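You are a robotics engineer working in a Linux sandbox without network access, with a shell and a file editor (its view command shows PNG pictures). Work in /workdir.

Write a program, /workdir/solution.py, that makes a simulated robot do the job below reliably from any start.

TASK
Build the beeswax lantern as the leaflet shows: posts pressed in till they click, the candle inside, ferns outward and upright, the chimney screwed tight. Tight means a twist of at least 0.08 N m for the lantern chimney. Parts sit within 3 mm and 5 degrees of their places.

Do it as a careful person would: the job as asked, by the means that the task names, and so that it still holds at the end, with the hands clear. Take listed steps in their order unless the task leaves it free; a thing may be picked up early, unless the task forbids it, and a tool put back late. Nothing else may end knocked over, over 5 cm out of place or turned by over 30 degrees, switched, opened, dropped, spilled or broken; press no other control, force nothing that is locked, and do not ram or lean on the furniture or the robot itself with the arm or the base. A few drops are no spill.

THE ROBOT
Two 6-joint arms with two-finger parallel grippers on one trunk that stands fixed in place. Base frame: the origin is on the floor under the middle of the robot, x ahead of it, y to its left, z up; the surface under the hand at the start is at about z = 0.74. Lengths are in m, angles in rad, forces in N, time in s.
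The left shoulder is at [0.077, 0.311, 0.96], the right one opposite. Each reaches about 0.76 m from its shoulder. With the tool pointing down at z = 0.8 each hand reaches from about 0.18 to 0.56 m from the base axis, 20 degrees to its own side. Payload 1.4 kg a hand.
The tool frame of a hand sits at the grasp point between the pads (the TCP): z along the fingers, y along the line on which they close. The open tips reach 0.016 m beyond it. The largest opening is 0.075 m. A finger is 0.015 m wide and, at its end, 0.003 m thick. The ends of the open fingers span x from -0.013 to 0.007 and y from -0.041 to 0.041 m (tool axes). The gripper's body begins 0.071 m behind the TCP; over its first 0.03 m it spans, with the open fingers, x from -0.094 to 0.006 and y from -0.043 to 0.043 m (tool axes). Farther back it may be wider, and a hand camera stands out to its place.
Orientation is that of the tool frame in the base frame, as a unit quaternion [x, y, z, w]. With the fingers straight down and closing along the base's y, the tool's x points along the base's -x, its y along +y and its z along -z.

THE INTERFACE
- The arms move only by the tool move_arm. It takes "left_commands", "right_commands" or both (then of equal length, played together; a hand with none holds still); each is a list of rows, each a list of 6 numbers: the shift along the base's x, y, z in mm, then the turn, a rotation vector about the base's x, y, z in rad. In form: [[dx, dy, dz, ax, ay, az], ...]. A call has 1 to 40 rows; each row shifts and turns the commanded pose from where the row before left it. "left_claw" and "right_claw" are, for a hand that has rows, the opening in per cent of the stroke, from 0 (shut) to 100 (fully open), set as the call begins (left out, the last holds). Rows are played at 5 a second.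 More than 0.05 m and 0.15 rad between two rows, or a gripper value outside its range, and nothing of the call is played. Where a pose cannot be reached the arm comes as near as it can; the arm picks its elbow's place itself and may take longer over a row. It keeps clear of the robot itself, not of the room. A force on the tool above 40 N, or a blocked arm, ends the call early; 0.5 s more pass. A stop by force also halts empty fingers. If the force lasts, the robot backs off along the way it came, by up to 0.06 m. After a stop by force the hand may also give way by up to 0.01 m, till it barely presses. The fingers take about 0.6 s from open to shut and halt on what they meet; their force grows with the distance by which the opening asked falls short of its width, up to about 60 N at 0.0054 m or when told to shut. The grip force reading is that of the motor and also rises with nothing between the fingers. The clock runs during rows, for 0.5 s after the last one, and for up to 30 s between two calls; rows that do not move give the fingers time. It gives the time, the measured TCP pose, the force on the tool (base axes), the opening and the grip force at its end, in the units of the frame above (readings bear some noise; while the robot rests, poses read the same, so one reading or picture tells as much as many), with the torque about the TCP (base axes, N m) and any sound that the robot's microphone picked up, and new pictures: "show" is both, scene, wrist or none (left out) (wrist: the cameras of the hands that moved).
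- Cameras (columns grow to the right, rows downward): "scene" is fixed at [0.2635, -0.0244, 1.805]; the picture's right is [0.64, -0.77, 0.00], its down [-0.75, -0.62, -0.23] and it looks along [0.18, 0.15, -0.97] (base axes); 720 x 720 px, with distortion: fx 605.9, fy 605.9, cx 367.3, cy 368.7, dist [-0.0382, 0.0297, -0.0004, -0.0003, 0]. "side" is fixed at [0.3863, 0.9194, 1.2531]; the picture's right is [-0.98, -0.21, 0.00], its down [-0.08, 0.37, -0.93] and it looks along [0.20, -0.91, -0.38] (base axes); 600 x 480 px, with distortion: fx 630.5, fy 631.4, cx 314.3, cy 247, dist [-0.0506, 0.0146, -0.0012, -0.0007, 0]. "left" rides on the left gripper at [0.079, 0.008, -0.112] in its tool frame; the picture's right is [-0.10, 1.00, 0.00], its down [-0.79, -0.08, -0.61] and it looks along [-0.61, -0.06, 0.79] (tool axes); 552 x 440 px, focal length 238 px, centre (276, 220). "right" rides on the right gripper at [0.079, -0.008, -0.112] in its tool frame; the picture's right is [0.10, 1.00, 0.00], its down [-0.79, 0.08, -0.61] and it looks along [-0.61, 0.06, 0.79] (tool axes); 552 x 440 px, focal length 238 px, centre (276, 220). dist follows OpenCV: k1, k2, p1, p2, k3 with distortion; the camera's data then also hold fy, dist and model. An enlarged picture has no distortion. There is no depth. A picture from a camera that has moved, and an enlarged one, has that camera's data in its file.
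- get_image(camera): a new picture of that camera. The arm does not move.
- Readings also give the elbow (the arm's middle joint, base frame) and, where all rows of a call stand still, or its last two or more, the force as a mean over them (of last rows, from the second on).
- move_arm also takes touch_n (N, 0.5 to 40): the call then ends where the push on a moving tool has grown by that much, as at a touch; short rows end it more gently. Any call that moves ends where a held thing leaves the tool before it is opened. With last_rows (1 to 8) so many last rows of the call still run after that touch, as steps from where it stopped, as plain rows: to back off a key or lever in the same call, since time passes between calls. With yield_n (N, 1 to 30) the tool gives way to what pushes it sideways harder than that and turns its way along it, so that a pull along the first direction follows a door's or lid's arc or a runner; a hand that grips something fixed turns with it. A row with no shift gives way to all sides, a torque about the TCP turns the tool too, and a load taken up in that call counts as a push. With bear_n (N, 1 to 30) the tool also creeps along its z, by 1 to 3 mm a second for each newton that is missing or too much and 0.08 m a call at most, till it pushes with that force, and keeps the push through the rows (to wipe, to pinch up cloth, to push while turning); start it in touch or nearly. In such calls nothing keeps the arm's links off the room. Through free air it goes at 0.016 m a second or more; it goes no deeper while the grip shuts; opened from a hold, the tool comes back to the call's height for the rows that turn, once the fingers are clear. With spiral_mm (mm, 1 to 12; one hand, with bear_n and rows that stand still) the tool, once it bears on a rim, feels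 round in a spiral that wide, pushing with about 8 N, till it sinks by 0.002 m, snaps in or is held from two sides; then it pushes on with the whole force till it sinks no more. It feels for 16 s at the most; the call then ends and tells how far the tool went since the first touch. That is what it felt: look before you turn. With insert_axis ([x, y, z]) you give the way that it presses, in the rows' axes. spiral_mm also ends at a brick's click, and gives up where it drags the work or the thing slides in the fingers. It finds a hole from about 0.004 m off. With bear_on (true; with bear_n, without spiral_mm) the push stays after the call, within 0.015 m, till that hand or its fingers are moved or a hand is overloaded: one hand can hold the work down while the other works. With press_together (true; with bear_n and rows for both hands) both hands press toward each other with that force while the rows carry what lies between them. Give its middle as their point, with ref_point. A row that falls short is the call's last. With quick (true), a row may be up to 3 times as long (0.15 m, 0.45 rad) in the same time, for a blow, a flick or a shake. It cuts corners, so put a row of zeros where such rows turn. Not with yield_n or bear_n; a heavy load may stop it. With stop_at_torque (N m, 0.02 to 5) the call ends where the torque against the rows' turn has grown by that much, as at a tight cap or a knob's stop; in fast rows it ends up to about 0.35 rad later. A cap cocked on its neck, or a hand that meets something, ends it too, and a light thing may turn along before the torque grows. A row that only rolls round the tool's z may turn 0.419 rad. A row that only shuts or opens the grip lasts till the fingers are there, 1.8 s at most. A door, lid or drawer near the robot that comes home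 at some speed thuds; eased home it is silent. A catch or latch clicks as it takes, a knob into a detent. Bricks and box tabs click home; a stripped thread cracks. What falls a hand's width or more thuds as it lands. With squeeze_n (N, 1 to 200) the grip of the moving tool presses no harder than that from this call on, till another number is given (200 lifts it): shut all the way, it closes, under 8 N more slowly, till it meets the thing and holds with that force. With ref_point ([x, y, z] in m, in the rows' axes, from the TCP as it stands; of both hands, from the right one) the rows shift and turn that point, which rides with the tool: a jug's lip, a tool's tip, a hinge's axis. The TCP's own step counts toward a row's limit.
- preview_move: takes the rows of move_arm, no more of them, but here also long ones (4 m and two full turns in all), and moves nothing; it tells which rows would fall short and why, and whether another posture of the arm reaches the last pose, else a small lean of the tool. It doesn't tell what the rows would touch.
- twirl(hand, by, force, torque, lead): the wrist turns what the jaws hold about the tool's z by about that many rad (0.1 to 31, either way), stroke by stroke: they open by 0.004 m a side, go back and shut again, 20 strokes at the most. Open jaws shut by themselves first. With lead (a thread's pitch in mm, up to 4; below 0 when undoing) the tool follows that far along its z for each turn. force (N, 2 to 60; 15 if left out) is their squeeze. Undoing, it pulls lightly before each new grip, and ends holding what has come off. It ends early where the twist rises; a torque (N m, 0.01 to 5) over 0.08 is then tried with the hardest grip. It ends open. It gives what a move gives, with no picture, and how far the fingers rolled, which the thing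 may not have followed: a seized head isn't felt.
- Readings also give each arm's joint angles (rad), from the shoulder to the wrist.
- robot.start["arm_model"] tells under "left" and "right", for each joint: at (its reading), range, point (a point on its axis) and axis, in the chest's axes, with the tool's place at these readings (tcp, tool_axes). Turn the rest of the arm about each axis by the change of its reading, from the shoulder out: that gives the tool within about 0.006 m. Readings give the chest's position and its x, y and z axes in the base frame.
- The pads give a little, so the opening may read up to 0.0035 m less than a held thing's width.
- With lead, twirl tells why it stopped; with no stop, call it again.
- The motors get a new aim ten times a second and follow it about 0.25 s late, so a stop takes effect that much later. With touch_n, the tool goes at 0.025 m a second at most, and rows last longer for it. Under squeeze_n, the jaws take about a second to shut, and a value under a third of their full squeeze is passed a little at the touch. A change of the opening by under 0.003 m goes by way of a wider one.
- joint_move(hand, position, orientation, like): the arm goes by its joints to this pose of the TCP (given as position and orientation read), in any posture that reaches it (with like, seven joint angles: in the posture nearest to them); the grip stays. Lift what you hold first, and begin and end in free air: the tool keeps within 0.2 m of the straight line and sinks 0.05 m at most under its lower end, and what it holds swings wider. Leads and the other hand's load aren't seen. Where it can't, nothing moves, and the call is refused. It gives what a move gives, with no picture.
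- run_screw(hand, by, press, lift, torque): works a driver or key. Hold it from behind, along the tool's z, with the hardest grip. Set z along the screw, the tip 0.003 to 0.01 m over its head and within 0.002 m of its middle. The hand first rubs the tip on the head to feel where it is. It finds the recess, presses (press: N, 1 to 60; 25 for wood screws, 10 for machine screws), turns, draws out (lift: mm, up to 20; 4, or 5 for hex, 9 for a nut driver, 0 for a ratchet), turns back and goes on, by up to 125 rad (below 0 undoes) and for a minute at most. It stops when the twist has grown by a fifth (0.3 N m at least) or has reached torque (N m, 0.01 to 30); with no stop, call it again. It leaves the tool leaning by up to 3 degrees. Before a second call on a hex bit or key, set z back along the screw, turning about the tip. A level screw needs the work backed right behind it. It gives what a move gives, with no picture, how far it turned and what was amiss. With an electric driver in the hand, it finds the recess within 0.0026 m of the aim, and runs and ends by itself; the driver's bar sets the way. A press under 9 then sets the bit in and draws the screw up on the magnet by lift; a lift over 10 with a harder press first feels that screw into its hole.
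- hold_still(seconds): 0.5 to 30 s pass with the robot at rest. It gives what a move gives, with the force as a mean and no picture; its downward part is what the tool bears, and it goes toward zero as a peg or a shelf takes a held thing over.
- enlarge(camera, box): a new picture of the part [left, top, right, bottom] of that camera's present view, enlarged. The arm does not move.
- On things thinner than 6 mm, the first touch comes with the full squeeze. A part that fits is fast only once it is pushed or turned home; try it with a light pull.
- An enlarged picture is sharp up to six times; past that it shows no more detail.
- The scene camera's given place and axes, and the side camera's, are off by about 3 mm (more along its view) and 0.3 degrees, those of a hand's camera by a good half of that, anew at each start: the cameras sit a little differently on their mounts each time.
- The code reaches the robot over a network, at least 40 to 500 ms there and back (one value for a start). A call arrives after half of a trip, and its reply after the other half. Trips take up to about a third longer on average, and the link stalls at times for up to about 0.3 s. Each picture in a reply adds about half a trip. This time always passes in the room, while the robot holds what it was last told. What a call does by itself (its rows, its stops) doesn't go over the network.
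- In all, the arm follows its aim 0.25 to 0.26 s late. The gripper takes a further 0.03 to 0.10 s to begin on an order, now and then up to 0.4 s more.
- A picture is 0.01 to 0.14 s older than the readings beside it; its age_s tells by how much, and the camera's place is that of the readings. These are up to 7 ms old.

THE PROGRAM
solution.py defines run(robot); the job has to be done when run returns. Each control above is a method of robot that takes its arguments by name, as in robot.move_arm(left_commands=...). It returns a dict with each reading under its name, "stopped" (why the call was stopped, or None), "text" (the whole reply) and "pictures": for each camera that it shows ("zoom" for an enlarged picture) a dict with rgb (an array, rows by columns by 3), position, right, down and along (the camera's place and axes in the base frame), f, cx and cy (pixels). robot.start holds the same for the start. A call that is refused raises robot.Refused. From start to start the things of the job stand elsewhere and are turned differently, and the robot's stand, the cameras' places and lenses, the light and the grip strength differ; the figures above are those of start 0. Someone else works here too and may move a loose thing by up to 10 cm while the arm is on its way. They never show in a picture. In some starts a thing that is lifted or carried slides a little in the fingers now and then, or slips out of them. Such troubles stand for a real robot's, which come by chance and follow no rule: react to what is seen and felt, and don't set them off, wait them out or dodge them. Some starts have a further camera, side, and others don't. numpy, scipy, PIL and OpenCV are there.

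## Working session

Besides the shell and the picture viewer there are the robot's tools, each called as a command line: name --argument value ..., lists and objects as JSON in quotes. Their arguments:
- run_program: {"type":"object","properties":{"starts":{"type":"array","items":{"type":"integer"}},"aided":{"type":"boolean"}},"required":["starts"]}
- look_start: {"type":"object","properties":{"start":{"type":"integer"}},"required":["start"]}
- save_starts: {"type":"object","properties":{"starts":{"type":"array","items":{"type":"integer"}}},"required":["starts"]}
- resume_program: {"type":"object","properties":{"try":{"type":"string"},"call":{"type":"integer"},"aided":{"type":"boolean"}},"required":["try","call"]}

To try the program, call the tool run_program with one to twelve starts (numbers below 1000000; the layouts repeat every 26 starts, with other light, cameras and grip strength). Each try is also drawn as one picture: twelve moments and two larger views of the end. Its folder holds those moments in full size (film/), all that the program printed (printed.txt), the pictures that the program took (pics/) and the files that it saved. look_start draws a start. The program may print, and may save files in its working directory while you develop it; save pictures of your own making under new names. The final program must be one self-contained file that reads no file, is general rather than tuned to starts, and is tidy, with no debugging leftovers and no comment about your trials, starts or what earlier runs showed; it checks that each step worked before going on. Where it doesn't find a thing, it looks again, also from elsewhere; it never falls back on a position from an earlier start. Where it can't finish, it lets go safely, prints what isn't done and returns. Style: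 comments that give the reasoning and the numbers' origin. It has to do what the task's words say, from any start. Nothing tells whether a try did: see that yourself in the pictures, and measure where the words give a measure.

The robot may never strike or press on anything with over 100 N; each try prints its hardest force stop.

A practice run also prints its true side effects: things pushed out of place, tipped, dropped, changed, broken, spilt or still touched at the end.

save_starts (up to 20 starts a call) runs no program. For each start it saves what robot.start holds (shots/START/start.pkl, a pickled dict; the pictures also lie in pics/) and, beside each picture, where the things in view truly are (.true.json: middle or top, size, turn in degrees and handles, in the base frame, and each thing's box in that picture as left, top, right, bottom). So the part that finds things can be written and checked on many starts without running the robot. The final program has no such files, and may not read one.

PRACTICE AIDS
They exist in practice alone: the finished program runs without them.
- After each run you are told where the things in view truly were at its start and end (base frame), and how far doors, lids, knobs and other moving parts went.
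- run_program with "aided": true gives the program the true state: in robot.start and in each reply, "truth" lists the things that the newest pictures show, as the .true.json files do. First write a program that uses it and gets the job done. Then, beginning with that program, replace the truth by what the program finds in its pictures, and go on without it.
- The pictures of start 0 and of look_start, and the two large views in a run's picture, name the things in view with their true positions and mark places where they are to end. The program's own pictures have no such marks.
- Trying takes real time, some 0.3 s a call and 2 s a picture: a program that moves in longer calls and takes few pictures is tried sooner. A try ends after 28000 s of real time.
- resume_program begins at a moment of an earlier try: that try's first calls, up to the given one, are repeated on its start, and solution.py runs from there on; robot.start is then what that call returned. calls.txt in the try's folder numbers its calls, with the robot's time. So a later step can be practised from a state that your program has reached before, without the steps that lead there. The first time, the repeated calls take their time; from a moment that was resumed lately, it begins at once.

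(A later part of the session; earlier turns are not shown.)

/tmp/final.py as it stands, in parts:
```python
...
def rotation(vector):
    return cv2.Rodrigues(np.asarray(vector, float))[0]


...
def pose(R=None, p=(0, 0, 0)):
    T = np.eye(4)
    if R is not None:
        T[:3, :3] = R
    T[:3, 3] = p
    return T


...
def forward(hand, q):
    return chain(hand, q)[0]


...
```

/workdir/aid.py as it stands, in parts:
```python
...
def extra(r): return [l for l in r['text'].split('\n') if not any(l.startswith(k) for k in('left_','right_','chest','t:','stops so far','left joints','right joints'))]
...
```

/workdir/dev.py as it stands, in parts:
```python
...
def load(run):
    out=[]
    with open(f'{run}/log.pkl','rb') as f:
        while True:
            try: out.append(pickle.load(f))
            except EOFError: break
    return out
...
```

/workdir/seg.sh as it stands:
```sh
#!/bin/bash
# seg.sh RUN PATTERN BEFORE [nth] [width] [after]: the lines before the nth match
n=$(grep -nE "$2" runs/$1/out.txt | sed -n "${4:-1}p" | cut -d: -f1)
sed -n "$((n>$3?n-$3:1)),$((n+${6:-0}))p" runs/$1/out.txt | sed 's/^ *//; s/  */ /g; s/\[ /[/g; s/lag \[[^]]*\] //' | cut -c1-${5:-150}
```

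run_program --starts '[160,176,162,25]'

```text
start 160: the program ran to its end; ended at 191 s after 79 calls; force stops 0; side effects: none; picture: runs/032_start160/film.png
truly, at the start (base frame, m): lantern base middle [0.593, -0.006, 0.753], turned 84.0 degrees; votive candle middle [0.283, -0.236, 0.765], turned -72.0 degrees; beeswax pane middle [0.5, -0.3, 0.8], turned -63.0 degrees; beeswax pane middle [0.535, -0.282, 0.8], turned -63.0 degrees; beeswax pane middle [0.571, -0.263, 0.8], turned -63.0 degrees; beeswax pane middle [0.606, -0.245, 0.8], turned -63.0 degrees; lantern roof middle [0.611, 0.278, 0.755], turned -96.0 degrees; lantern post middle [0.418, 0.416, 0.814], turned -95.0 degrees; lantern post middle [0.414, 0.368, 0.814], turned -95.0 degrees; lantern post middle [0.409, 0.32, 0.814], turned -95.0 degrees; lantern post middle [0.405, 0.273, 0.814], turned -95.0 degrees; lantern chimney middle [0.468, 0.144, 0.762], turned 146.0 degrees; pane holder middle [0.553, -0.272, 0.753], turned -63.0 degrees; post holder middle [0.411, 0.344, 0.75], turned -95.0 degrees; roof rest middle [0.553, 0.355, 0.746], turned -90.0 degrees
truly, at the end (base frame, m): lantern base middle [0.315, -0.043, 0.753], turned 86.0 degrees; votive candle middle [0.283, -0.236, 0.765], turned -72.0 degrees; beeswax pane middle [0.5, -0.3, 0.8], turned -63.0 degrees; beeswax pane middle [0.535, -0.282, 0.8], turned -63.0 degrees; beeswax pane middle [0.571, -0.263, 0.8], turned -63.0 degrees; beeswax pane middle [0.606, -0.245, 0.8], turned -63.0 degrees; lantern roof middle [0.611, 0.278, 0.755], turned -96.0 degrees; lantern post middle [0.418, 0.416, 0.814], turned -95.0 degrees; lantern post middle [0.414, 0.368, 0.814], turned -95.0 degrees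; lantern post middle [0.409, 0.32, 0.814], turned -95.0 degrees; lantern post middle [0.405, 0.273, 0.814], turned -95.0 degrees; lantern chimney middle [0.468, 0.144, 0.762], turned 146.0 degrees; post holder middle [0.411, 0.344, 0.75], turned -95.0 degrees; roof rest middle [0.553, 0.355, 0.746], turned -90.0 degrees; pane holder middle [0.553, -0.272, 0.753], turned -63.0 degrees
ALL DONE 78

start 176: the program ran to its end; ended at 325 s after 82 calls; force stops 0; side effects: none; picture: runs/032_start176/film.png
truly, at the start (base frame, m): lantern base middle [0.605, 0.09, 0.753], turned -75.0 degrees; votive candle middle [0.478, -0.046, 0.765], turned 82.0 degrees; beeswax pane middle [0.436, -0.229, 0.8], turned -71.0 degrees; beeswax pane middle [0.474, -0.217, 0.8], turned -71.0 degrees; beeswax pane middle [0.512, -0.204, 0.8], turned -71.0 degrees; beeswax pane middle [0.549, -0.191, 0.8], turned -71.0 degrees; lantern roof middle [0.674, 0.324, 0.754], turned 0.0 degrees; lantern post middle [0.475, 0.381, 0.814], turned -81.0 degrees; lantern post middle [0.483, 0.334, 0.814], turned -81.0 degrees; lantern post middle [0.49, 0.287, 0.814], turned -81.0 degrees; lantern post middle [0.498, 0.239, 0.814], turned -81.0 degrees; lantern chimney middle [0.754, 0.063, 0.762], turned 41.0 degrees; pane holder middle [0.493, -0.21, 0.753], turned -71.0 degrees; post holder middle [0.486, 0.31, 0.75], turned -81.0 degrees
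truly, at the end (base frame, m): lantern base middle [0.384, -0.057, 0.753], turned -96.0 degrees; votive candle middle [0.507, -0.34, 0.765], turned 46.0 degrees; beeswax pane middle [0.436, -0.229, 0.8], turned -71.0 degrees; beeswax pane middle [0.474, -0.217, 0.8], turned -71.0 degrees; beeswax pane middle [0.512, -0.204, 0.8], turned -71.0 degrees; beeswax pane middle [0.549, -0.191, 0.8], turned -71.0 degrees; lantern roof middle [0.674, 0.324, 0.754], turned 0.0 degrees; lantern post middle [0.475, 0.381, 0.814], turned -81.0 degrees; lantern post middle [0.483, 0.334, 0.814], turned -81.0 degrees; lantern post middle [0.49, 0.287, 0.814], turned -81.0 degrees; lantern post middle [0.498, 0.239, 0.814], turned -81.0 degrees; lantern chimney middle [0.754, 0.063, 0.762], turned 41.0 degrees; post holder middle [0.486, 0.31, 0.75], turned -81.0 degrees; pane holder middle [0.493, -0.21, 0.753], turned -71.0 degrees
ALL DONE 81

start 162: the program ran to its end; ended at 140 s after 52 calls; force stops 0; side effects: none; picture: runs/032_start162/film.png
truly, at the start (base frame, m): lantern base middle [0.455, -0.004, 0.753], turned 76.0 degrees; votive candle middle [0.484, -0.188, 0.765], turned 7.0 degrees; beeswax pane middle [0.417, -0.401, 0.8], turned -79.0 degrees; beeswax pane middle [0.456, -0.393, 0.8], turned -79.0 degrees; beeswax pane middle [0.496, -0.386, 0.8], turned -79.0 degrees; beeswax pane middle [0.535, -0.378, 0.8], turned -79.0 degrees; lantern roof middle [0.75, 0.218, 0.746], turned -156.0 degrees; lantern post middle [0.449, 0.261, 0.814], turned -69.0 degrees; lantern post middle [0.466, 0.216, 0.814], turned -69.0 degrees; lantern post middle [0.483, 0.171, 0.814], turned -69.0 degrees; lantern post middle [0.5, 0.126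, 0.814], turned -69.0 degrees; lantern chimney middle [0.591, -0.146, 0.762], turned -62.0 degrees; pane holder middle [0.476, -0.389, 0.753], turned -79.0 degrees; post holder middle [0.475, 0.194, 0.75], turned -69.0 degrees
truly, at the end (base frame, m): lantern base middle [0.31, -0.046, 0.753], turned 88.0 degrees; votive candle middle [0.484, -0.188, 0.765], turned 7.0 degrees; beeswax pane middle [0.417, -0.401, 0.8], turned -79.0 degrees; beeswax pane middle [0.456, -0.393, 0.8], turned -79.0 degrees; beeswax pane middle [0.496, -0.386, 0.8], turned -79.0 degrees; beeswax pane middle [0.535, -0.378, 0.8], turned -79.0 degrees; lantern roof middle [0.75, 0.218, 0.746], turned -156.0 degrees; lantern post middle [0.449, 0.261, 0.814], turned -69.0 degrees; lantern post middle [0.466, 0.216, 0.814], turned -69.0 degrees; lantern post middle [0.483, 0.171, 0.814], turned -69.0 degrees; lantern post middle [0.5, 0.126, 0.814], turned -69.0 degrees; lantern chimney middle [0.591, -0.146, 0.762], turned -62.0 degrees; pane holder middle [0.476, -0.389, 0.753], turned -79.0 degrees; post holder middle [0.475, 0.194, 0.75], turned -69.0 degrees
GAVE UP mount_roof the roof is out of reach

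start 25: the program ran to its end; ended at 204 s after 89 calls; force stops 0; side effects: none; picture: runs/032_start25/film.png
truly, at the start (base frame, m): lantern base middle [0.514, -0.017, 0.753], turned 4.0 degrees; votive candle middle [0.394, -0.241, 0.765], turned -97.0 degrees; beeswax pane middle [0.5, -0.22, 0.8], turned -126.0 degrees; beeswax pane middle [0.532, -0.243, 0.8], turned -126.0 degrees; beeswax pane middle [0.565, -0.267, 0.8], turned -126.0 degrees; beeswax pane middle [0.597, -0.291, 0.8], turned -126.0 degrees; lantern roof middle [0.762, 0.193, 0.746], turned 47.0 degrees; lantern post middle [0.43, 0.303, 0.814], turned -96.0 degrees; lantern post middle [0.425, 0.255, 0.814], turned -96.0 degrees; lantern post middle [0.42, 0.207, 0.814], turned -96.0 degrees; lantern post middle [0.415, 0.159, 0.814], turned -96.0 degrees; lantern chimney middle [0.242, 0.138, 0.762], turned 57.0 degrees; post holder middle [0.422, 0.231, 0.75], turned -96.0 degrees; pane holder middle [0.548, -0.255, 0.753], turned -126.0 degrees; roof rest middle [0.553, 0.255, 0.746], turned -90.0 degrees
truly, at the end (base frame, m): lantern base middle [0.31, -0.046, 0.753], turned 0.0 degrees; votive candle middle [0.394, -0.241, 0.765], turned -97.0 degrees; beeswax pane middle [0.5, -0.22, 0.8], turned -126.0 degrees; beeswax pane middle [0.532, -0.243, 0.8], turned -126.0 degrees; beeswax pane middle [0.565, -0.267, 0.8], turned -126.0 degrees; beeswax pane middle [0.597, -0.291, 0.8], turned -126.0 degrees; lantern roof middle [0.513, 0.442, 0.746], turned 111.0 degrees; lantern post middle [0.43, 0.303, 0.814], turned -96.0 degrees; lantern post middle [0.425, 0.255, 0.814], turned -96.0 degrees; lantern post middle [0.42, 0.207, 0.814],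 turned -96.0 degrees; lantern post middle [0.415, 0.159, 0.814], turned -96.0 degrees; lantern chimney middle [0.242, 0.138, 0.762], turned 57.0 degrees; post holder middle [0.422, 0.231, 0.75], turned -96.0 degrees
ALL DONE 82
```

```bash
cd /workdir; for r in 032_start160 032_start176 032_start25; do echo == $r; grep -nE "> drag|> reach_for|TROUBLE" runs/$r/out.txt | cut -c1-100; done; for r in 032_start160 032_start176; do echo; ./seg.sh $r "> pinch\(.*base" 1 1 130 14; done; echo; ./seg.sh 032_start25 "> drag\(roof" 0 1 130 60 | grep -v "^> \(look\|travel\)"; grep -E "FIND|MATCH" runs/032_start162/out.txt | head -20
```

```text
== 032_start160
39:    > drag(base,.,[305 -45 740]) #14
40:      > reach_for(right,base,grip(tilt 36)) #14
55:      !! TROUBLE the base slipped out of the fingers
56:    !! TROUBLE the base slipped out of the fingers
72:    > drag(base,.,[305 -45 740]) #40
73:      > reach_for(right,base,grip(tilt 12)) #40
== 032_start176
53:        > reach_for(right,candle,grip(tilt 18)) #21
74:    > drag(base,.,[378 -60 740]) #37
75:      > reach_for(left,base,grip(tilt 24)) #37
89:      !! TROUBLE the base slipped out of the fingers
90:    !! TROUBLE the base slipped out of the fingers
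108:    > drag(base,.,[378 -60 740]) #53
109:      > reach_for(left,base,grip(tilt 12)) #53
== 032_start25
35:    > drag(base,.,[305 -45 740]) #13
36:      > reach_for(right,base,grip(tilt 12)) #13
70:    > drag(roof,.,[715 199 746]) #46
71:      > reach_for(left,roof,grip(tilt 0)) #46
97:          > reach_for(left,roof,grip(tilt 45)) #66

#32 r [550.1 -9.9 775.3] F [-0.1 -0.1 5.6] w 0.0611 0.0 
> pinch(right,base,grip(tilt 36)) #32
#33 r claw 0.000 [549.5 -10.2 775.1] F [0.6 -0.2 5.7] w 0.047 49.0 
#35 r [516.4 -13.7 779.4] F [-0.8 -0.7 0.8] w 0.0461 43.2 ['stopped in row 14 (right hand): the arm was blocked; the commanded pos
!! TROUBLE the base slipped out of the fingers
!! TROUBLE the base slipped out of the fingers
> withdraw(left) #37
> withdraw(right) #37
#38 r [404.4 -37.2 805.5] F [-0.9 0.2 -2.1] w 0.0 34.3 
> survey() #38
> travel(right,[252 -461 1020]) #38
#39 r [251.8 -461.2 1021.1] F [1.7 -0.8 1.1] w 0.0 34.6 
MATCH base 0.11 [447 -34 740] -97
MATCH roof 0.81 [615 276 752] -96
MATCH candle 0.84 [286 -240 740] -90
MATCH chimney 0.7 [472 142 740] -90

#46 l [594. 138.1 776.4] F [-1.6 1. 3. ] w 0.0608 0.2 
> pinch(left,base,grip(tilt 24)) #46
#47 l claw 0.000 [593.6 134.9 776.9] F [-1.2 1.1 5.2] w 0.0468 51.3 
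!! TROUBLE the base slipped out of the fingers
!! TROUBLE the base slipped out of the fingers
> withdraw(left) #49
#50 l [564.9 112.9 809.3] F [-0.3 0.6 -1.2] w 0.0003 40.0 
> withdraw(right) #50
> survey() #50
> travel(left,[252 461 1020]) #50
#51 l [254.9 465.5 1027. ] F [1.1 1. 0.8] w 0.0003 40.5 
MATCH base 0.95 [575 62 740] -79
MATCH roof 0.73 [684 327 744] -90
MATCH candle 0.8 [516 -339 740] -5
MATCH chimney 0.59 [762 64 740] -90
MATCH pane holder 0.71 [500 -208 740] -71

> drag(roof,.,[715 199 746]) #46
> reach_for(left,roof,grip(tilt 0)) #46
#47 r [250.9 -461.5 1019.6] F [0.3 -0.2 -1.2] w 0.0552 0.1 
#48 l claw 0.000 [731.5 204.3 803.3] F [0.8 -1.3 0.3] w 0.0 40.4 
fit 6 locate roof 0.97/341 | hand [-1.9, -0.9, -4.0, -1.6, 6.0, -7.3] roof [-3.3, 1.7, -5.0, -2.6, 16.3, -8.3]
#51 l [758. 201.5 770.3] F [-5.1 1.4 1.2] w 0.0 40.7 
fit 7 locate roof 0.89/263 | hand [0.9, -0.4, -0.4, 0.2, 0.9, -0.6] roof [0.5, 0.9, 0.2, 0.1, 0.4, -1.7]
steer True 3 [0.7 -0.5 -0.3 4.9 1.2 -2.6]
#57 l [757.6 200.2 754.5] F [-4.8 1.2 1.7] w 0.0 40.8 
#58 l [756.3 200.8 752.8] F [-1.7 0.7 1.9] w 0.0 40.0 
#59 l [720.4 205.7 754.5] F [3.7 0.1 1.3] w 0.0 40.0 
#60 l [711.9 207.4 754.8] F [4.1 -1.4 1.6] w 0.0 40.2 
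> let_go(left,grip(tilt 0)) #60
#61 l [713.2 208. 756. ] F [-2.6 1. 0. ] w 0.0 40.1 
#62 l claw 0.000 [713.2 208. 756. ] F [-1.9 0.7 0.6] w 0.0 39.9 
#63 l [712.9 207.9 769.3] F [2.9 -0.5 -1.8] w 0.0 40.1 
> withdraw(left) #63
#64 l [712.4 209.6 793.9] F [2. -0.5 -1.8] w 0.0 40.3 
fit 8 locate roof 0.95/313 | hand [-0.1, -0.7, 0.2, 0.6, 0.8, -1.6] roof [-2.1, 1.7, 0.0, -0.2, 0.1, -33.4]
> mount(roof,.,0.01,(0.0008,0.0008,0.0012,0.015,0.015,0.01),(3,6)) #66
> fetch(roof,.,.,0.038) #66
> take(left,roof,grip(tilt 45)) #66
> reach_for(left,roof,grip(tilt 45)) #66
#67 l claw 0.059 [673. 189.8 808.7] F [-2.9 0.5 0.7] w 0.0594 0.1 
fit 9 locate roof 0.96/404 | hand [-1.9, 0.2, -1.2, -5.7, 5.1, -2.0] roof [-0.1, -0.4, -0.2, -1.3, -2.3, -2.1]
#70 l [687. 175.2 776.3] F [2.9 -0.6 1.3] w 0.0594 0.0 
fit 10 locate roof 0.67/373 | hand [0.9, -0.1, -0.5, -0.5, 1.1, -0.3] roof [1.2, 0.2, 0.1, -0.2, -0.8, 0.5]
fit 11 locate roof 0.67/373 | hand [0.9, -0.1, -0.5, -0.5, 1.1, -0.3] roof [1.2, 0.2, 0.1, -0.2, -0.8, 0.5]
fit 12 locate roof 0.66/373 | hand [0.3, -0.0, 0.2, -0.4, 1.1, -0.3] roof [2.1, 0.3, 0.1, -0.2, -0.9, 0.5]
steer False 6 [-10.2 3. -5.1 -8.7 -3.9 9. ]
#79 l [688.3 174.4 758.1] F [3.6 0.4 1.5] w 0.0593 0.0 
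steer True 1 [-0.7 -0.2 -1.5 2.7 16.3 -4.3]
> pinch(left,roof,grip(tilt 45)) #80
#81 l claw 0.000 [687.6 175.9 759.4] F [1.1 -0.6 0.8] w 0.046 51.5 
#82 l [679.8 176.8 762.1] F [-1.1 0.6 2.1] w 0.0458 51.3 
= (left,.)
ALL DONE
> clear_hands() #82
> withdraw(left) #82
> set_aside(roof,.) #82
> withdraw(left) #82
#83 l [513.7 394.2 780.2] F [0.6 0.5 0.3] w 0.046 50.6 
#84 l [517.7 396. 759.9] F [-1.1 0.5 1.5] w 0.046 51.0 
#85 l [520.1 398.1 757.6] F [-3.3 -2. 6.1] w 0.046 50.6 
> let_go(left,grip(tilt 45)) #85
#86 l [520. 398.9 757.7] F [-1.9 -0.9 1.1] w 0.046 50.4 
#87 l claw 0.056 [520. 398.9 757.7] F [-1.9 -0.2 0. ] w 0.0559 0.0 
#88 l [519.9 398.5 776.2] F [-0.5 0.8 -1.1] w 0.0559 0.0 
> withdraw(right) #88
#89 l [251.3 460.3 1018.7] F [-0.2 -1. -1. ] w 0.0559 0.0 
      FIND base 0.76 [454  -1 740] -104
      FIND roof 0.85 [747 221 748] -65
      FIND candle 0.78 [ 485 -186  740] -90
      FIND chimney 0.59 [ 592 -142  740] -90
      FIND pane holder 0.82 [ 476 -386  740] -79
      FIND post holder 0.68 [474 197 740] -69
      FIND roof rest 0.89 [601 258 740] -90
    MATCH base 0.99 [310 -43 740] -92
    MATCH roof 0.85 [747 221 750] -65
    MATCH candle 0.78 [ 485 -186  740] -90
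    MATCH chimney 0.62 [ 592 -142  740] -90
    MATCH pane holder 0.82 [ 476 -386  740] -79
    MATCH post holder 0.66 [474 197 740] -69
    MATCH roof rest 0.88 [601 258 740] -90
    MATCH base 0.98 [310 -43 740] -92
    MATCH roof 0.84 [747 221 750] -65
    MATCH candle 0.78 [ 485 -186  740] -90
    MATCH chimney 0.6 [ 592 -142  740] -90
    MATCH pane holder 0.82 [ 476 -386  740] -79
    MATCH post holder 0.68 [474 197 740] -69
```

```bash
cd /workdir && grep -E "^ *#(67|70|79|81|82|83) " runs/032_start25/out.txt | sed 's/^ *//' | cut -c1-170; python3 - <<'E'
from aid import *
L=load('runs/032_start25')
for i,e in enumerate(L):
    if 69<=i<=82 and e[1]=='move_arm':
        r=e[3]; rows=np.array(e[2].get('left_commands')); print(i,len(rows),rows.sum(0).round(3),r['left_position'],r['left_joint angles'],extra(r))
print()
L=load('runs/032_start160')
for i,e in enumerate(L):
    if 30<=i<=37 and e[1]!='enlarge':
        r=e[3]; rows=np.array(e[2].get('right_commands',[[0]*6])); print(i,e[1],len(rows),rows.sum(0).round(3),r['right_position'],r['right_joint angles'],r['right_wrist_force'],r['right_gripper_width'],extra(r))
print()
L=load('runs/032_start176')
for i,e in enumerate(L):
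    if 44<=i<=49 and e[1]!='enlarge':
        r=e[3]; rows=np.array(e[2].get('left_commands',[[0]*6])); print(i,e[1],len(rows),rows.sum(0).round(3),r['left_position'],r['left_joint angles'],r['left_wrist_force'],r['left_gripper_width'],extra(r))
E
```

```text
#67 l claw 0.059 [673.  189.8 808.7] lag [  6  -4 -18  10  16   0] F [-2.9  0.5  0.7] w 0.0594 0.1 
#70 l  [687.  175.2 776.3] lag [ -2  26 -80  51   9   2] F [ 2.9 -0.6  1.3] w 0.0594 0.0 
#79 l  [688.3 174.4 758.1] lag [  1  28 -62  34   8  -2] F [3.6 0.4 1.5] w 0.0593 0.0 
#81 l claw 0.000 [687.6 175.9 759.4] lag [  1  39 -94  37   2  -1] F [ 1.1 -0.6  0.8] w 0.046 51.5 
#82 l  [679.8 176.8 762.1] lag [  0 -12 -36 -35   6  -8] F [-1.1  0.6  2.1] w 0.0458 51.3 
#83 l  [513.7 394.2 780.2] lag [ 3  1 -4 24 -7  3] F [0.6 0.5 0.3] w 0.046 50.6 
70 8 [ 12.4   -21.1   -33.8    -0.008  -0.003  -0.018] [0.6899, 0.1761, 0.772] [0.11, 1.435, 0.0, 0.431, 0.648, 1.11, -0.527] []
73 2 [ 8.4   -0.8    6.6   -0.003 -0.038 -0.008] [0.6932, 0.1754, 0.7686] [0.11, 1.438, 0.0, 0.442, 0.616, 1.108, -0.529] []
74 2 [-2.8    0.     5.1    0.     0.016 -0.004] [0.6918, 0.1747, 0.7724] [0.11, 1.45, 0.0, 0.4, 0.654, 1.103, -0.529] []
75 2 [-4.6    1.7   -9.9    0.01   0.021 -0.001] [0.6873, 0.1754, 0.7652] [0.11, 1.456, 0.0, 0.408, 0.663, 1.105, -0.536] []
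76 2 [ 7.3   -0.7   11.5   -0.008 -0.025  0.013] [0.6948, 0.1745, 0.7773] [0.112, 1.48, 0.0, 0.323, 0.691, 1.107, -0.529] []
77 2 [-15.6     4.1   -21.7     0.026   0.073   0.003] [0.685, 0.1768, 0.7616] [0.11, 1.463, 0.0, 0.403, 0.677, 1.112, -0.536] []
78 2 [10.3   -1.3   14.    -0.008 -0.046 -0.   ] [0.6954, 0.1759, 0.7807] [0.112, 1.491, 0.0, 0.286, 0.721, 1.115, -0.536] []
79 9 [  1.     -0.    -17.8    -0.017  -0.012   0.004] [0.6919, 0.1768, 0.7527] [0.108, 1.475, 0.0, 0.424, 0.607, 1.11, -0.529] []
80 2 [-4.5    2.7   -3.1    0.02   0.023  0.   ] [0.6897, 0.178, 0.7531] [0.108, 1.503, 0.0, 0.358, 0.663, 1.115, -0.534] []
81 6 [0. 0. 0. 0. 0. 0.] [0.6913, 0.1782, 0.7544] [0.108, 1.499, 0.0, 0.363, 0.656, 1.119, -0.538] []
82 8 [-21.5    -1.3   -14.      0.011   0.105  -0.006] [0.6832, 0.1775, 0.7573] [0.113, 1.508, 0.0, 0.316, 0.735, 1.122, -0.546] []

30 move_arm 2 [-1.8   -1.9    1.7   -0.006  0.01  -0.001] [0.5455, -0.004, 0.7808] [0.447, 1.117, 0.0, 0.972, 0.651, 1.021, -0.897] [-1.9, -0.4, 0.6] 0.0611 []
31 move_arm 2 [-1.2   -0.4    1.1   -0.003  0.004  0.001] [0.5456, -0.0039, 0.781] [0.447, 1.117, 0.0, 0.972, 0.651, 1.021, -0.897] [3.0, 1.2, 0.8] 0.0611 []
32 move_arm 2 [-11.1    -9.3   -24.1    -0.047   0.046  -0.008] [0.5447, -0.0047, 0.7793] [0.447, 1.119, 0.0, 0.97, 0.658, 1.025, -0.897] [-0.1, -0.1, 5.6] 0.0611 []
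33 move_arm 6 [0. 0. 0. 0. 0. 0.] [0.5443, -0.0049, 0.7794] [0.447, 1.117, 0.0, 0.974, 0.66, 1.021, -0.916] [0.6, -0.2, 5.7] 0.047 []
34 move_arm 14 [-152.4    -27.7    -15.9     -0.11     0.464   -0.008] [0.5106, -0.0076, 0.7828] [0.464, 0.948, 0.0, 1.304, 0.463, 1.011, -0.89] [-1.3, -0.8, 3.8] 0.0461 ['stopped in row 14 (right hand): the arm was blocked; the commanded pose is now the measured one']
35 joint_move 1 [0 0 0 0 0 0] [0.5113, -0.0087, 0.7831] [0.463, 0.946, 0.0, 1.306, 0.463, 1.011, -0.89] [-0.8, -0.7, 0.8] 0.0461 []
36 move_arm 14 [-176.4    -44.3    -42.4     -0.208    0.585   -0.02 ] [0.3992, -0.03, 0.7603] [0.513, 0.85, 0.0, 1.566, 0.583, 0.967, -0.803] [1.0, 0.4, -0.1] 0.0 ['stopped in row 14 (right hand): the held thing left the tool; the commanded pose is now the measured one']
37 joint_move 1 [0 0 0 0 0 0] [0.4003, -0.0308, 0.7601] [0.511, 0.85, 0.0, 1.566, 0.583, 0.967, -0.803] [-2.0, -1.4, 0.3] 0.0 []

45 move_arm 6 [ -3.7     0.9   -19.7     0.001   0.011   0.002] [0.5918, 0.1354, 0.7814] [0.319, 1.086, 0.0, 0.984, 0.67, 1.768, 0.525] [-2.6, 1.3, 0.2] 0.0608 []
46 move_arm 2 [-16.6     4.1   -16.9     0.02    0.066  -0.002] [0.5912, 0.1352, 0.7801] [0.321, 1.087, 0.0, 0.984, 0.672, 1.766, 0.527] [-1.6, 1.0, 3.0] 0.0608 []
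47 move_arm 6 [0. 0. 0. 0. 0. 0.] [0.5907, 0.1323, 0.7812] [0.318, 1.089, 0.0, 0.977, 0.677, 1.744, 0.524] [-1.2, 1.1, 5.2] 0.0468 []
48 move_arm 13 [-121.7    -60.7    -15.4     -0.113    0.324   -0.194] [0.5559, 0.1026, 0.7846] [0.384, 0.977, 0.0, 1.178, 0.595, 1.728, 0.552] [-0.9, 1.5, 2.3] 0.0457 ['stopped in row 13 (left hand): the arm was blocked; the commanded pose is now the measured one']
49 joint_move 1 [0 0 0 0 0 0] [0.5604, 0.1077, 0.7913] [0.375, 0.965, 0.0, 1.175, 0.599, 1.735, 0.553] [0.0, 0.1, -0.6] 0.0003 ['stopped (left hand): the held thing left the tool; the commanded pose is now the measured one']
```

```bash
cd /workdir && cat > t29.py <<'E'
from aid import *
import sys
for run in sys.argv[1:]:
    L=load('runs/'+run); print(run); cmd={}; on=False
    for i,e in enumerate(L):
        if e[1]=='joint_move': cmd[e[2]['hand']]=pose(Rotation.from_quat(e[2]['orientation']).as_matrix(),e[2]['position'])
        if e[1]=='move_arm':
            for n in SIDE:
                if n+'_commands' in e[2]:
                    for row in e[2][n+'_commands']: cmd[n]=pose(rotation(row[3:])@cmd[n][:3,:3],cmd[n][:3,3]+np.array(row[:3])/1000)
                    r=e[3]; T=forward(n,np.delete(r[n+'_joint angles'],2)); d,a=gap(T,cmd[n])
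                    if d>0.03: print(i,n[0],len(e[2][n+'_commands']),'lag %.0f %.2f'%(d*1000,a),r[n+'_position'],r[n+'_wrist_force'],r[n+'_gripper_width'],[x[:60] for x in extra(r)])
E
python3 t29.py 032_start160 032_start176 032_start25 032_start162
```

```text
032_start160
32 r 2 lag 32 0.08 [0.5447, -0.0047, 0.7793] [-0.1, -0.1, 5.6] 0.0611 []
33 r 6 lag 32 0.09 [0.5443, -0.0049, 0.7794] [0.6, -0.2, 5.7] 0.047 []
34 r 14 lag 146 0.58 [0.5106, -0.0076, 0.7828] [-1.3, -0.8, 3.8] 0.0461 ['stopped in row 14 (right hand): the arm was blocked; the com']
36 r 14 lag 71 0.28 [0.3992, -0.03, 0.7603] [1.0, 0.4, -0.1] 0.0 ['stopped in row 14 (right hand): the held thing left the tool']
54 r 13 lag 116 0.46 [0.4434, -0.0137, 0.7798] [-1.2, -1.5, 0.4] 0.048 ['stopped in row 13 (right hand): the arm was blocked; the com']
56 r 13 lag 118 0.45 [0.4077, -0.0176, 0.7794] [-0.4, -0.4, 0.2] 0.048 ['stopped in row 13 (right hand): the arm was blocked; the com']
58 r 13 lag 119 0.46 [0.3696, -0.0213, 0.7793] [-0.3, -0.2, 1.5] 0.048 ['stopped in row 13 (right hand): the arm was blocked; the com']
60 r 13 lag 118 0.45 [0.3294, -0.0262, 0.7797] [0.3, 0.9, 0.2] 0.048 ['stopped in row 13 (right hand): the arm was blocked; the com']
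62 r 13 lag 107 0.41 [0.283, -0.0331, 0.7776] [13.1, 2.6, 7.4] 0.048 []
63 r 9 lag 131 0.35 [0.2829, -0.033, 0.7775] [11.3, 2.8, 7.4] 0.048 ['right hand out of reach, approached as far as the arm can: r']
65 r 14 lag 180 0.56 [0.2825, -0.0316, 0.7803] [-1.0, -1.0, -0.4] 0.048 ['right hand out of reach, approached as far as the arm can: r', 'stopped in row 5 (right hand): the arm was blocked; the comm']
67 r 13 lag 168 0.52 [0.2723, -0.0343, 0.7798] [9.1, 2.8, 4.8] 0.048 ['right hand out of reach, approached as far as the arm can: r']
69 r 11 lag 164 0.52 [0.2663, -0.0352, 0.7803] [9.3, 4.8, -0.8] 0.048 ['right hand out of reach, approached as far as the arm can: r']
71 r 9 lag 155 0.51 [0.2607, -0.0364, 0.7806] [11.7, 5.0, 2.0] 0.048 ['right hand out of reach, approached as far as the arm can: r']
032_start176
46 l 2 lag 31 0.08 [0.5912, 0.1352, 0.7801] [-1.6, 1.0, 3.0] 0.0608 []
47 l 6 lag 32 0.08 [0.5907, 0.1323, 0.7812] [-1.2, 1.1, 5.2] 0.0468 []
48 l 13 lag 116 0.41 [0.5559, 0.1026, 0.7846] [-0.9, 1.5, 2.3] 0.0457 ['stopped in row 13 (left hand): the arm was blocked; the comm']
69 l 13 lag 111 0.37 [0.4916, 0.0331, 0.7812] [-1.5, -0.2, -0.8] 0.0482 ['stopped in row 13 (left hand): the arm was blocked; the comm']
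71 l 12 lag 101 0.35 [0.4515, 0.0096, 0.7796] [11.6, 7.0, 6.8] 0.0482 []
72 l 10 lag 92 0.31 [0.4137, -0.0129, 0.7801] [10.0, 6.2, 6.3] 0.0482 []
73 l 10 lag 75 0.29 [0.3696, -0.0411, 0.7804] [8.4, 2.9, 6.2] 0.0482 []
74 l 10 lag 73 0.25 [0.337, -0.0597, 0.781] [11.3, 3.6, 6.2] 0.0482 []
75 l 6 lag 78 0.27 [0.3269, -0.0631, 0.7807] [11.8, 4.7, 5.9] 0.0482 []
032_start25
25 r 13 lag 115 0.45 [0.4192, -0.0252, 0.7785] [-1.3, -0.5, 1.0] 0.0482 ['stopped in row 13 (right hand): the arm was blocked; the com']
27 r 12 lag 102 0.40 [0.3702, -0.0317, 0.776] [12.0, 1.7, 6.2] 0.0482 []
28 r 10 lag 91 0.34 [0.3239, -0.038, 0.7763] [12.4, 1.8, 5.3] 0.0482 []
29 r 10 lag 82 0.30 [0.2805, -0.0423, 0.7769] [11.7, 2.3, 5.9] 0.0482 []
30 r 8 lag 89 0.28 [0.2663, -0.0437, 0.7768] [12.6, 2.0, 7.9] 0.0483 ['right hand out of reach, approached as far as the arm can: r']
32 r 8 lag 115 0.38 [0.2648, -0.0437, 0.7777] [8.5, 0.6, 5.1] 0.0482 ['right hand out of reach, approached as far as the arm can: r']
34 r 8 lag 131 0.45 [0.2624, -0.0445, 0.7782] [5.8, 3.2, 1.1] 0.0483 ['right hand out of reach, approached as far as the arm can: r']
36 r 8 lag 138 0.48 [0.2603, -0.0448, 0.7785] [9.2, 4.0, 1.6] 0.0482 ['right hand out of reach, approached as far as the arm can: r']
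38 r 8 lag 146 0.52 [0.2579, -0.0458, 0.7785] [9.6, 4.3, 0.6] 0.0482 ['right hand out of reach, approached as far as the arm can: r']
59 l 13 lag 41 0.13 [0.7261, 0.2065, 0.7477] [3.7, 0.1, 1.3] 0.0 []
60 l 5 lag 46 0.13 [0.7175, 0.2077, 0.7478] [4.1, -1.4, 1.6] 0.0 []
032_start162
27 r 13 lag 118 0.46 [0.3678, -0.0088, 0.7777] [1.7, 1.1, 0.9] 0.0483 ['stopped in row 13 (right hand): the arm was blocked; the com']
29 r 13 lag 117 0.45 [0.3295, -0.0213, 0.7776] [0.7, 0.5, 0.2] 0.0483 ['stopped in row 13 (right hand): the arm was blocked; the com']
31 r 13 lag 108 0.42 [0.2842, -0.0386, 0.7755] [12.2, 3.6, 8.0] 0.0483 []
32 r 8 lag 117 0.36 [0.2751, -0.0412, 0.7759] [10.2, 2.3, 6.4] 0.0483 ['right hand out of reach, approached as far as the arm can: r']
34 r 10 lag 146 0.48 [0.2707, -0.0423, 0.7773] [8.8, 3.0, 2.9] 0.0483 ['right hand out of reach, approached as far as the arm can: r']
36 r 10 lag 160 0.54 [0.267, -0.0443, 0.778] [9.3, 4.9, 1.3] 0.0483 ['right hand out of reach, approached as far as the arm can: r']
38 r 8 lag 145 0.50 [0.2609, -0.0468, 0.7781] [9.1, 2.6, 0.5] 0.0483 ['right hand out of reach, approached as far as the arm can: r']
```

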